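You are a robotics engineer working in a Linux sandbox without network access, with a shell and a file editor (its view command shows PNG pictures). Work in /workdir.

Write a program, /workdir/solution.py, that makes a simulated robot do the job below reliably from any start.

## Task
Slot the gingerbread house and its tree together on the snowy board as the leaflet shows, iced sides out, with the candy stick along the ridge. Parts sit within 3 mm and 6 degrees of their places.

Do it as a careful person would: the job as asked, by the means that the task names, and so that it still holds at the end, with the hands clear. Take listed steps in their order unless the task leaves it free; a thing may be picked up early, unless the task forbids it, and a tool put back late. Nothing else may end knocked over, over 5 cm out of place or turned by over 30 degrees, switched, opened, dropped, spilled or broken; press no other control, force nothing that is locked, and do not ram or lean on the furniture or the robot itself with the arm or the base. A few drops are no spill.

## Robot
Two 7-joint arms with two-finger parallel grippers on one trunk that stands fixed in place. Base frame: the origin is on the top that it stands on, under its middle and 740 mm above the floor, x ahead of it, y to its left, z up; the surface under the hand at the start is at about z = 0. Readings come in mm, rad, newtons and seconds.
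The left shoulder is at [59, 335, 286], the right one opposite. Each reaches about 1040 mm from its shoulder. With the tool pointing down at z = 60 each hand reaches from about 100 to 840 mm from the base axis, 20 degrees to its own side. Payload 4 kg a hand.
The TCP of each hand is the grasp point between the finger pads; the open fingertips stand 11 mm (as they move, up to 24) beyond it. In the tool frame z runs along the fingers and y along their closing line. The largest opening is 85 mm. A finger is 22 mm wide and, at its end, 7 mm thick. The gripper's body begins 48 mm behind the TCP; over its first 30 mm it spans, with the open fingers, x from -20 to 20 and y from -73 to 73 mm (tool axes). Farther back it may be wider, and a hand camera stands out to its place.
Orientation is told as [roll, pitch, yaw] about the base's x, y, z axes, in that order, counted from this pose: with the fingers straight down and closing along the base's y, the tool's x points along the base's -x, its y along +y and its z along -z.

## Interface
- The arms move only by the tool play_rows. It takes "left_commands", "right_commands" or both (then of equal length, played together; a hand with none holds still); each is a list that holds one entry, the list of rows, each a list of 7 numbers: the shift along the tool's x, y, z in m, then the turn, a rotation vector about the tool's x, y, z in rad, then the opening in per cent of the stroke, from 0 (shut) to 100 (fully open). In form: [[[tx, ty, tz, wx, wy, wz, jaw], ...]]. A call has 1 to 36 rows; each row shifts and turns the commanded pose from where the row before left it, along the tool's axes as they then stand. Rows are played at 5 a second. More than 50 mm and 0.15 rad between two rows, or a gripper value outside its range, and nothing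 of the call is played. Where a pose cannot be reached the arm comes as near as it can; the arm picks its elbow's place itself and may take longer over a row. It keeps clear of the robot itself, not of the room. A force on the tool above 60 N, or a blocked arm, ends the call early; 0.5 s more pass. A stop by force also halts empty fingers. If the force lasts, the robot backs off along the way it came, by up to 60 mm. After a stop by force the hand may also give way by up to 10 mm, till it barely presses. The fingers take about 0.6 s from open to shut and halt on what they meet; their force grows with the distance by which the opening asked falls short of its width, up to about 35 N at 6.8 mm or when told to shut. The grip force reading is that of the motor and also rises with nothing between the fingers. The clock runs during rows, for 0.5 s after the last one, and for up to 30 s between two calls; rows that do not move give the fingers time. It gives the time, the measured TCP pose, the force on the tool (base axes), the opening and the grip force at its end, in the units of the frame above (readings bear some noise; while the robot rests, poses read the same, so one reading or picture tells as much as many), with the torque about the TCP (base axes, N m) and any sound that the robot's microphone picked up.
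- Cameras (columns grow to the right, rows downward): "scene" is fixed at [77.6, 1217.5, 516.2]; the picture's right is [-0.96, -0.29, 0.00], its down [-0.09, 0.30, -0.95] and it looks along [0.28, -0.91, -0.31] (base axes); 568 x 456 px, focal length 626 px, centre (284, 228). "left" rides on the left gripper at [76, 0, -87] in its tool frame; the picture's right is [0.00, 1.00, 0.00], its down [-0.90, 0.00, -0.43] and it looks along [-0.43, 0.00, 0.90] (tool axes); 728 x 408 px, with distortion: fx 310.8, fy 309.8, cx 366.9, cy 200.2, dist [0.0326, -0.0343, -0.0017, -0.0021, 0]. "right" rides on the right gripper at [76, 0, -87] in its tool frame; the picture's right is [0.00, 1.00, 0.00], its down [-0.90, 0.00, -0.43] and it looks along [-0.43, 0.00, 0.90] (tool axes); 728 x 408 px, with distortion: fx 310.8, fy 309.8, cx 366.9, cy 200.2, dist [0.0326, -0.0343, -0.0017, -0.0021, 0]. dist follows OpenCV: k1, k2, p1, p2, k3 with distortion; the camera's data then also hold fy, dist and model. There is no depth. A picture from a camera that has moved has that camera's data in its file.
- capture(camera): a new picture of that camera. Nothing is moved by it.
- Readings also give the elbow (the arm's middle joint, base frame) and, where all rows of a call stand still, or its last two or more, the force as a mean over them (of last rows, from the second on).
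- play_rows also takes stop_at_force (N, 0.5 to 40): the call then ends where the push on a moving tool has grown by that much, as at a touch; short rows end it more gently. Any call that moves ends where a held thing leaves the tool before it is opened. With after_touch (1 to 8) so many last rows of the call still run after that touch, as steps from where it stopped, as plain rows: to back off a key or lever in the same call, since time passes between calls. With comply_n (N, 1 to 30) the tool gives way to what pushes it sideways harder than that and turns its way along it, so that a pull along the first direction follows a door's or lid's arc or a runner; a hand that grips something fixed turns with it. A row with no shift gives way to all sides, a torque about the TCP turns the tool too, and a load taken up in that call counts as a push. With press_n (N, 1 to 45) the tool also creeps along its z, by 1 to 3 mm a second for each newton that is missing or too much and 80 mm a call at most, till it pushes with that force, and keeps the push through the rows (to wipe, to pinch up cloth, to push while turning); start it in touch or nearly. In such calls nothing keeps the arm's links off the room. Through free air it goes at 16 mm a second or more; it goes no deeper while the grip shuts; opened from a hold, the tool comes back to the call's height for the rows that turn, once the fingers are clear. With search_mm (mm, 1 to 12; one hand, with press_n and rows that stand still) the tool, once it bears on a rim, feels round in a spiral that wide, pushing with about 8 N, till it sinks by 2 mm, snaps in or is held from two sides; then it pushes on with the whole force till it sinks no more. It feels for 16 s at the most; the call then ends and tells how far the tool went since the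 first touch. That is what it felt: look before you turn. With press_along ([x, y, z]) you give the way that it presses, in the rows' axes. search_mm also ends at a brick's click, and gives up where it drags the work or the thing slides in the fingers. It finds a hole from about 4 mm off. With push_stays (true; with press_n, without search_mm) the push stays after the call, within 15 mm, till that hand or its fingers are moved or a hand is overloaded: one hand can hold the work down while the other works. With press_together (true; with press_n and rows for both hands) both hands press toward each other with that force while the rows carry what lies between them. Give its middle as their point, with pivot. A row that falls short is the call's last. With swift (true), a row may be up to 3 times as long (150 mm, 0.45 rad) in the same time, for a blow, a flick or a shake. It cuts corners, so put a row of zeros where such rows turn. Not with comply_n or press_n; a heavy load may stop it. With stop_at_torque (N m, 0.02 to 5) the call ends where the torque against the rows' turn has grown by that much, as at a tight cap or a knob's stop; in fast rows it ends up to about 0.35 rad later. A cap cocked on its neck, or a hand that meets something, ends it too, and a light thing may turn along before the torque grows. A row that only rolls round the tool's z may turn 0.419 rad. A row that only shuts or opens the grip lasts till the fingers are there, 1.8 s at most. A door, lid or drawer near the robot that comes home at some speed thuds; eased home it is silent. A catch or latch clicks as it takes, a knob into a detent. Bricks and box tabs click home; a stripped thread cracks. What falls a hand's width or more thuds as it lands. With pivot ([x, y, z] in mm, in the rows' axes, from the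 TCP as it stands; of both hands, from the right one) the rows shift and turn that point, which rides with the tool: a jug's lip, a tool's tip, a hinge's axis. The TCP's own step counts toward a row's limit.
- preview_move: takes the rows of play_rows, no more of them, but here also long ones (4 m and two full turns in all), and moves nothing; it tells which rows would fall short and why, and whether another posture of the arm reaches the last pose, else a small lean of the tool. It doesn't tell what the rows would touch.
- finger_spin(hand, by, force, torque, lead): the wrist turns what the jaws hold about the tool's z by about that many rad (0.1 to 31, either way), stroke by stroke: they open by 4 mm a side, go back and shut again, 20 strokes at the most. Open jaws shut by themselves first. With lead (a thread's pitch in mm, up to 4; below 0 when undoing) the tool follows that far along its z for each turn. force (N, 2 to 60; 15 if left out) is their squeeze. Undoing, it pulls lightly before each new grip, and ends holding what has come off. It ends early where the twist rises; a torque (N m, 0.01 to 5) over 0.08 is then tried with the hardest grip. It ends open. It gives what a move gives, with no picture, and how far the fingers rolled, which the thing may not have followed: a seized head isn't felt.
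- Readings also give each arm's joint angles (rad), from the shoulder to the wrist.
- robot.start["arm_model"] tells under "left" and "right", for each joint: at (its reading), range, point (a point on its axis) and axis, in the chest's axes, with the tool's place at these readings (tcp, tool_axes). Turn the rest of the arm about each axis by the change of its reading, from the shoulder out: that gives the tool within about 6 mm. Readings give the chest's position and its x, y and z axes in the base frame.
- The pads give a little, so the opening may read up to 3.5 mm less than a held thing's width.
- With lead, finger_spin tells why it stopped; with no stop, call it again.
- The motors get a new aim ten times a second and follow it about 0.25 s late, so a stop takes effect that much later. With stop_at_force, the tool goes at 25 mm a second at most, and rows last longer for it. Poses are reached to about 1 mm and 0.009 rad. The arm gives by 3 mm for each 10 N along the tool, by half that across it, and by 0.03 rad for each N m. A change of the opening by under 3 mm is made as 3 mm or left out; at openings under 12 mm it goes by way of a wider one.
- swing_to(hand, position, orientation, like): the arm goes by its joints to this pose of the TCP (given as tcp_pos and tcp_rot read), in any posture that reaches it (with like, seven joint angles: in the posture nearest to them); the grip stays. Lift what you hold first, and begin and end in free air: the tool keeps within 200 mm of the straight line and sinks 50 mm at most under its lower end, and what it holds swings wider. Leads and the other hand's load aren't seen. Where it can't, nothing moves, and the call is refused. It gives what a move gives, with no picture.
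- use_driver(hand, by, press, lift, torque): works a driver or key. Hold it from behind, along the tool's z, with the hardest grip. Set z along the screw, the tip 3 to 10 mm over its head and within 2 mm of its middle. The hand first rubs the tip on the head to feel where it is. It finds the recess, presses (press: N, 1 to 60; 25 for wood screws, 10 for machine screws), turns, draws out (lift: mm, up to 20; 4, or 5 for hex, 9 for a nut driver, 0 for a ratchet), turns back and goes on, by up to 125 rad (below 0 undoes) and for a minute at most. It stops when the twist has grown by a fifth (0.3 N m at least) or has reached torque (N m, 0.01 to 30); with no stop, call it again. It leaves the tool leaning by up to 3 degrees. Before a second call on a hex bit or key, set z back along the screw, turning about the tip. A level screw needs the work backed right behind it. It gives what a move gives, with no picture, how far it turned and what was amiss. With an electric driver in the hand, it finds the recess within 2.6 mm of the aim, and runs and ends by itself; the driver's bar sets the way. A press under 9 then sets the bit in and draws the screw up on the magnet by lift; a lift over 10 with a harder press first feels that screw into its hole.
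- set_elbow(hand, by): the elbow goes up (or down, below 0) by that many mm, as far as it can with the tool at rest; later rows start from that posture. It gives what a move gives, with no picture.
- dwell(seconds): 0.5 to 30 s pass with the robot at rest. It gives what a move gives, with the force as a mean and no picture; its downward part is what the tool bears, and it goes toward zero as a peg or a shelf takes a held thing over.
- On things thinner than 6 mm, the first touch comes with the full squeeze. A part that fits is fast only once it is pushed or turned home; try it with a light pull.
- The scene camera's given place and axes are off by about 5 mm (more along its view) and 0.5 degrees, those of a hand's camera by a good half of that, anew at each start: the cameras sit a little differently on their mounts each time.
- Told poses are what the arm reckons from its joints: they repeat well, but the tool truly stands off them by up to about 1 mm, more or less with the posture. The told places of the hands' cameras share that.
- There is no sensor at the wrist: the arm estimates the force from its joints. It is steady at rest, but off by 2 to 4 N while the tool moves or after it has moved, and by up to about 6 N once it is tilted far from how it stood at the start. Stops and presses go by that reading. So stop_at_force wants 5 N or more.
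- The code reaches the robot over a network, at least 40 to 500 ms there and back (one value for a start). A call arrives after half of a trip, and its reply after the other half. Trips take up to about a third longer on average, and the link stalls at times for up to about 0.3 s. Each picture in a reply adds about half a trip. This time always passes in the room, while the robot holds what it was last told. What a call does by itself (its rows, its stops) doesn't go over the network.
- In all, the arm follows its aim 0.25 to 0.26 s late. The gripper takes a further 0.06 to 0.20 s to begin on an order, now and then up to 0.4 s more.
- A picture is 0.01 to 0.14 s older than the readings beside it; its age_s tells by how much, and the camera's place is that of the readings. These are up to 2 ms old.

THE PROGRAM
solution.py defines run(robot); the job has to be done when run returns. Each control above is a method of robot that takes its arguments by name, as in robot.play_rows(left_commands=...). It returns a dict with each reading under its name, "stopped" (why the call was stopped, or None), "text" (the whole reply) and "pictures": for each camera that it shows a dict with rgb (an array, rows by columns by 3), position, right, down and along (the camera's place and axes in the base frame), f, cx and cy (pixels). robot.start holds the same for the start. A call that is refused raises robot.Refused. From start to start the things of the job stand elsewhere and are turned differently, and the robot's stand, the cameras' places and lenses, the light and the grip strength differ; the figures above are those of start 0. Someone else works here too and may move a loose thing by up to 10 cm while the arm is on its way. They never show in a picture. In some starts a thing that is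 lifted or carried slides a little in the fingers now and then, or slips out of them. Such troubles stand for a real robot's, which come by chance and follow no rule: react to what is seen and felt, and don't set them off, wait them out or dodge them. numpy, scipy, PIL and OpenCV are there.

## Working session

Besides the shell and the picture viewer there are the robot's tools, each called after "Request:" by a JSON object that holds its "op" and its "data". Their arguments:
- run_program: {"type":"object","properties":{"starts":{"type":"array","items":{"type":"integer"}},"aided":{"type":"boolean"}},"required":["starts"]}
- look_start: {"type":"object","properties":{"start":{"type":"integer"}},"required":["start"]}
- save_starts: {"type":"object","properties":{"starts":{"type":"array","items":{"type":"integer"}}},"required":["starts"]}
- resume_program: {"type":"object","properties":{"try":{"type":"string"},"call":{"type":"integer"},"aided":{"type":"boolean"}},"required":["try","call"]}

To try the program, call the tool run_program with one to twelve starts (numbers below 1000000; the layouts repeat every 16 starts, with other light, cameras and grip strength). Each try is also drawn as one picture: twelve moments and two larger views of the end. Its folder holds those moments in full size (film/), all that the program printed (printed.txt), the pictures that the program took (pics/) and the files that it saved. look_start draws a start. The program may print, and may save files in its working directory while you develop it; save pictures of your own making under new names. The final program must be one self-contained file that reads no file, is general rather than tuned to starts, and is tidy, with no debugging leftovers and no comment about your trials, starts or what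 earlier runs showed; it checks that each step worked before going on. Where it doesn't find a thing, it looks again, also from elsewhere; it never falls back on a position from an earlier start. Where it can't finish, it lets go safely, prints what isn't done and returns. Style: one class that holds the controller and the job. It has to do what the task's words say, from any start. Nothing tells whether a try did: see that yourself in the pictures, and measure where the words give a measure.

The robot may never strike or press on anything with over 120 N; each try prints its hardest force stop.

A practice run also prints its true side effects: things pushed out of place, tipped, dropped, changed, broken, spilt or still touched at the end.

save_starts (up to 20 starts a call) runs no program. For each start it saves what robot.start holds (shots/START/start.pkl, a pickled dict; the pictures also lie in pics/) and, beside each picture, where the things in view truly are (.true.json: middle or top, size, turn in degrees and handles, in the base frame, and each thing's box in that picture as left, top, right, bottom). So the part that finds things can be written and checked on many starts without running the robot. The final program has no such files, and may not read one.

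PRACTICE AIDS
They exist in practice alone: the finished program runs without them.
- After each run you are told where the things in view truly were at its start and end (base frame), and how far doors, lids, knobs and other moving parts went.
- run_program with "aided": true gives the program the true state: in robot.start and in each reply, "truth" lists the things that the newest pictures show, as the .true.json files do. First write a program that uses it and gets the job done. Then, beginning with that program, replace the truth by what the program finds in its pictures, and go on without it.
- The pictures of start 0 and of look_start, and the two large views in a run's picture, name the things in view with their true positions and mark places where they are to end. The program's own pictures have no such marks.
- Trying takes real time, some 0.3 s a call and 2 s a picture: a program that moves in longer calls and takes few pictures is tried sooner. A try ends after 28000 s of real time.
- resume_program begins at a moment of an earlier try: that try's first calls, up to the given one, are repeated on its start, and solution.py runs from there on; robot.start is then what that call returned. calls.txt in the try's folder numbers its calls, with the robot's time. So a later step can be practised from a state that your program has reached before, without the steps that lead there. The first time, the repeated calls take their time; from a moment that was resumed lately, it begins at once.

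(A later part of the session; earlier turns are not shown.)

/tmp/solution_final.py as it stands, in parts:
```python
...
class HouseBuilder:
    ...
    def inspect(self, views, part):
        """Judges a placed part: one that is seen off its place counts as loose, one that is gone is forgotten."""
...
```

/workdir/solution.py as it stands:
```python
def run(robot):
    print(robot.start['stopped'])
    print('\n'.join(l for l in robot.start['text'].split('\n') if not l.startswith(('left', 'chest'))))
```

Request:
{"op": "resume_program", "data": {"try": "034_start55", "call": 168}}

```text
start 55: the program ran to its end; ended at 242 s after 0 calls; force stops 0; side effects: gh stick is still touched; picture: runs/040_start55/film.png
truly, at the start (base frame, mm): snowy cake board middle [511.0, -18.0, 11.0], turned 127.0 degrees; gingerbread side wall middle [704.0, -159.0, 38.0], turned 135.0 degrees; gingerbread gable middle [594.0, -269.0, 62.0], turned 135.0 degrees; gingerbread roof middle [769.0, -281.0, 18.0], turned 135.0 degrees; short biscuit tree middle [651.0, -212.0, 40.0], turned 135.0 degrees; gingerbread side wall middle [371.0, 173.0, 38.0], turned 135.0 degrees; gingerbread gable middle [262.0, 64.0, 62.0], turned 135.0 degrees; gingerbread roof middle [235.0, 263.0, 18.0], turned -142.0 degrees; tall biscuit tree middle [318.0, 120.0, 51.0], turned 135.0 degrees; candy stick middle [163.0, 156.0, 25.0], turned -135.0 degrees; gingerbread leaflet middle [284.0, -241.0, 133.0], turned 135.0 degrees; second gingerbread board middle [272.0, 159.0, 12.0], turned 135.0 degrees; first gingerbread board middle [689.0, -258.0, 10.0], turned 135.0 degrees
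truly, at the end (base frame, mm): snowy cake board middle [511.0, -18.0, 11.0], turned 127.0 degrees; gingerbread side wall middle [505.0, -10.0, 44.0], turned -143.0 degrees; gingerbread gable middle [564.0, -22.0, 68.0], turned 127.0 degrees; gingerbread roof middle [557.0, -81.0, 99.0], turned 127.0 degrees; short biscuit tree middle [651.0, -212.0, 40.0], turned 135.0 degrees; gingerbread side wall middle [559.0, -82.0, 44.0], turned 37.0 degrees; gingerbread gable middle [500.0, -70.0, 68.0], turned -53.0 degrees; gingerbread roof middle [507.0, -11.0, 99.0], turned 127.0 degrees; tall biscuit tree middle [318.0, 120.0, 51.0], turned 135.0 degrees; candy stick middle [163.0, 156.0, 47.0], turned 49.0 degrees; second gingerbread board middle [272.0, 159.0, 12.0], turned 135.0 degrees; gingerbread leaflet middle [284.0, -241.0, 133.0], turned 135.0 degrees
None
t: 242.0
right_tcp_pos: [161.7, 155.9, 67.7]
right_tcp_rot: [0.0, 0.002, 2.363]
right_ft_force: [0.0, 0.7, -0.1]
right_ft_torque: [-0.05, 0.15, -0.02]
right_opening: 9.6
right_grip_force: 24.7
right_joint angles: [1.63, 0.745, 0.428, 1.662, -0.393, 0.822, -1.81]
right_elbow: [49.1, -43.0, 593.1]
right joints allow a turn about the tool's z of: [1.396, -6.109]
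```

Request:
{"op": "resume_program", "data": {"try": "034_start55", "call": 169}}

```text
start 55: the program ran to its end; ended at 245 s after 0 calls; force stops 0; side effects: gh stick is still touched; picture: runs/041_start55/film.png
truly, at the start (base frame, mm): snowy cake board middle [511.0, -18.0, 11.0], turned 127.0 degrees; gingerbread side wall middle [704.0, -159.0, 38.0], turned 135.0 degrees; gingerbread gable middle [594.0, -269.0, 62.0], turned 135.0 degrees; gingerbread roof middle [769.0, -281.0, 18.0], turned 135.0 degrees; short biscuit tree middle [651.0, -212.0, 40.0], turned 135.0 degrees; gingerbread side wall middle [371.0, 173.0, 38.0], turned 135.0 degrees; gingerbread gable middle [262.0, 64.0, 62.0], turned 135.0 degrees; gingerbread roof middle [235.0, 263.0, 18.0], turned -142.0 degrees; tall biscuit tree middle [318.0, 120.0, 51.0], turned 135.0 degrees; candy stick middle [163.0, 156.0, 25.0], turned -135.0 degrees; gingerbread leaflet middle [284.0, -241.0, 133.0], turned 135.0 degrees; second gingerbread board middle [272.0, 159.0, 12.0], turned 135.0 degrees; first gingerbread board middle [689.0, -258.0, 10.0], turned 135.0 degrees
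truly, at the end (base frame, mm): snowy cake board middle [511.0, -18.0, 11.0], turned 127.0 degrees; gingerbread side wall middle [505.0, -10.0, 44.0], turned -143.0 degrees; gingerbread gable middle [564.0, -22.0, 68.0], turned 127.0 degrees; gingerbread roof middle [557.0, -81.0, 99.0], turned 127.0 degrees; short biscuit tree middle [651.0, -212.0, 40.0], turned 135.0 degrees; gingerbread side wall middle [559.0, -82.0, 44.0], turned 37.0 degrees; gingerbread gable middle [500.0, -70.0, 68.0], turned -53.0 degrees; gingerbread roof middle [507.0, -11.0, 99.0], turned 127.0 degrees; tall biscuit tree middle [318.0, 120.0, 51.0], turned 135.0 degrees; candy stick middle [533.0, -47.0, 168.0], turned 102.0 degrees; first gingerbread board middle [689.0, -258.0, 10.0], turned 135.0 degrees; gingerbread leaflet middle [284.0, -241.0, 133.0], turned 135.0 degrees; second gingerbread board middle [272.0, 159.0, 12.0], turned 135.0 degrees
None
t: 245.0
right_tcp_pos: [531.8, -46.5, 188.7]
right_tcp_rot: [-0.004, 0.002, -2.499]
right_ft_force: [0.0, 0.4, 0.8]
right_ft_torque: [0.01, 0.06, -0.07]
right_opening: 9.6
right_grip_force: 24.7
right_joint angles: [0.579, 0.663, 0.079, 1.297, -0.056, 1.183, 0.145]
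right_elbow: [280.1, -192.0, 617.1]
right joints allow a turn about the tool's z of: [3.84, -3.491]
```

Request:
{"op": "resume_program", "data": {"try": "035_start57", "call": 172}}

```text
start 57: the program ran to its end; ended at 294 s after 0 calls; force stops 0; side effects: gh stick is still touched; picture: runs/042_start57/film.png
truly, at the start (base frame, mm): snowy cake board middle [484.0, -46.0, 11.0], turned 135.0 degrees; gingerbread side wall middle [702.0, -166.0, 38.0], turned 130.0 degrees; gingerbread gable middle [584.0, -266.0, 62.0], turned 130.0 degrees; gingerbread roof middle [756.0, -293.0, 18.0], turned 130.0 degrees; short biscuit tree middle [645.0, -214.0, 40.0], turned 130.0 degrees; gingerbread side wall middle [377.0, 186.0, 38.0], turned 138.0 degrees; gingerbread gable middle [272.0, 72.0, 62.0], turned 138.0 degrees; gingerbread roof middle [215.0, 240.0, 18.0], turned 41.0 degrees; tall biscuit tree middle [326.0, 131.0, 51.0], turned 138.0 degrees; candy stick middle [169.0, 159.0, 25.0], turned -132.0 degrees; first gingerbread board middle [680.0, -264.0, 10.0], turned 130.0 degrees; second gingerbread board middle [279.0, 168.0, 12.0], turned 138.0 degrees; gingerbread leaflet middle [279.0, -220.0, 133.0], turned 134.0 degrees
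truly, at the end (base frame, mm): snowy cake board middle [484.0, -46.0, 11.0], turned 135.0 degrees; gingerbread side wall middle [541.0, -102.0, 44.0], turned 45.0 degrees; gingerbread gable middle [537.0, -42.0, 68.0], turned 135.0 degrees; gingerbread roof middle [540.0, -101.0, 99.0], turned 135.0 degrees; short biscuit tree middle [645.0, -214.0, 40.0], turned 130.0 degrees; gingerbread side wall middle [477.0, -39.0, 44.0], turned -135.0 degrees; gingerbread gable middle [481.0, -99.0, 68.0], turned -45.0 degrees; gingerbread roof middle [478.0, -40.0, 99.0], turned -45.0 degrees; tall biscuit tree middle [326.0, 131.0, 51.0], turned 138.0 degrees; candy stick middle [170.0, 159.0, 47.0], turned -134.0 degrees; second gingerbread board middle [279.0, 168.0, 12.0], turned 138.0 degrees; gingerbread leaflet middle [279.0, -220.0, 133.0], turned 134.0 degrees
None
t: 293.9
right_tcp_pos: [168.5, 160.5, 68.3]
right_tcp_rot: [-0.002, -0.001, 2.402]
right_ft_force: [-0.8, -0.1, -1.2]
right_ft_torque: [-0.02, -0.28, 0.06]
right_opening: 9.7
right_grip_force: 17.5
right_joint angles: [1.604, 0.75, 0.41, 1.642, -0.38, 0.827, -1.772]
right_elbow: [56.0, -41.0, 592.1]
right joints allow a turn about the tool's z of: [1.571, -5.934]
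```

Request:
{"op": "resume_program", "data": {"try": "035_start57", "call": 173}}

```text
start 57: the program ran to its end; ended at 297 s after 0 calls; force stops 0; side effects: gh stick is still touched; picture: runs/043_start57/film.png
truly, at the start (base frame, mm): snowy cake board middle [484.0, -46.0, 11.0], turned 135.0 degrees; gingerbread side wall middle [702.0, -166.0, 38.0], turned 130.0 degrees; gingerbread gable middle [584.0, -266.0, 62.0], turned 130.0 degrees; gingerbread roof middle [756.0, -293.0, 18.0], turned 130.0 degrees; short biscuit tree middle [645.0, -214.0, 40.0], turned 130.0 degrees; gingerbread side wall middle [377.0, 186.0, 38.0], turned 138.0 degrees; gingerbread gable middle [272.0, 72.0, 62.0], turned 138.0 degrees; gingerbread roof middle [215.0, 240.0, 18.0], turned 41.0 degrees; tall biscuit tree middle [326.0, 131.0, 51.0], turned 138.0 degrees; candy stick middle [169.0, 159.0, 25.0], turned -132.0 degrees; first gingerbread board middle [680.0, -264.0, 10.0], turned 130.0 degrees; second gingerbread board middle [279.0, 168.0, 12.0], turned 138.0 degrees; gingerbread leaflet middle [279.0, -220.0, 133.0], turned 134.0 degrees
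truly, at the end (base frame, mm): snowy cake board middle [484.0, -46.0, 11.0], turned 135.0 degrees; gingerbread side wall middle [541.0, -102.0, 44.0], turned 45.0 degrees; gingerbread gable middle [537.0, -42.0, 68.0], turned 135.0 degrees; gingerbread roof middle [540.0, -101.0, 99.0], turned 135.0 degrees; short biscuit tree middle [645.0, -214.0, 40.0], turned 130.0 degrees; gingerbread side wall middle [477.0, -39.0, 44.0], turned -135.0 degrees; gingerbread gable middle [481.0, -99.0, 68.0], turned -45.0 degrees; gingerbread roof middle [478.0, -40.0, 99.0], turned -45.0 degrees; tall biscuit tree middle [326.0, 131.0, 51.0], turned 138.0 degrees; candy stick middle [511.0, -70.0, 168.0], turned -77.0 degrees; gingerbread leaflet middle [279.0, -220.0, 133.0], turned 134.0 degrees; first gingerbread board middle [680.0, -264.0, 10.0], turned 130.0 degrees; second gingerbread board middle [279.0, 168.0, 12.0], turned 138.0 degrees
None
t: 297.0
right_tcp_pos: [510.2, -69.9, 189.8]
right_tcp_rot: [-0.005, -0.003, -2.354]
right_ft_force: [-0.7, 0.3, -0.6]
right_ft_torque: [-0.17, -0.26, 0.08]
right_opening: 9.7
right_grip_force: 17.5
right_joint angles: [0.538, 0.597, 0.033, 1.414, -0.026, 1.134, 0.288]
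right_elbow: [266.0, -213.0, 634.1]
right joints allow a turn about the tool's z of: [4.014, -3.491]
```

```bash
cd /workdir && cp /tmp/solution_final.py solution.py && md5sum solution.py runs/035_start61/solution.py && python3 -c "
import solution, inspect
print([n for n,o in vars(solution).items() if inspect.isclass(o) and o.__module__=='solution'], callable(solution.run))" && grep -niE "truth|pickle|debug|todo|open\(|imwrite|trial|earlier run" solution.py; grep -n "print(" solution.py; tail -32 solution.py
```

```text
67bbf3ccb0bff39876543b15455814da  solution.py
67bbf3ccb0bff39876543b15455814da  runs/035_start61/solution.py
['HouseBuilder'] True
1870:            print("The robot refused a call:", refusal)
1874:        print("Not in place: " + ", ".join(self.undone()) if self.undone() else "The house and its tree are built.")
        self.survey()
        for _ in range(2):
            while self.board and (plan := self.next_plan()):
                self.carry_out(plan)
            if not self.undone():
                self.review(self.working_hand(), self.board.pose[:3, 3], self.uppermost())
            if not self.undone():
                return
            self.survey()

    def give_up(self):
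        """Lowers what a hand still holds till it rests on something, and lets it go."""
        self.wait()
        self.aim = {hand: self.tool(hand) for hand in HANDS}
        for hand in filter(self.holds, HANDS if self.held else ()):
            self.play({hand: [(at_height(self.aim[hand], TIP + 2), None, 5)]}, stop_at_force=6)
            self.let_go(hand, self.now[hand + "_opening"] + 10)

    def build(self):
        """Does the job, takes both hands clear, and prints how things stand."""
        try:
            self.assemble()
        except self.robot.Refused as refusal:
            print("The robot refused a call:", refusal)
            self.give_up()
        for hand in HANDS:
            self.make_way_for(hand)
        print("Not in place: " + ", ".join(self.undone()) if self.undone() else "The house and its tree are built.")


def run(robot):
    HouseBuilder(robot).build()
```

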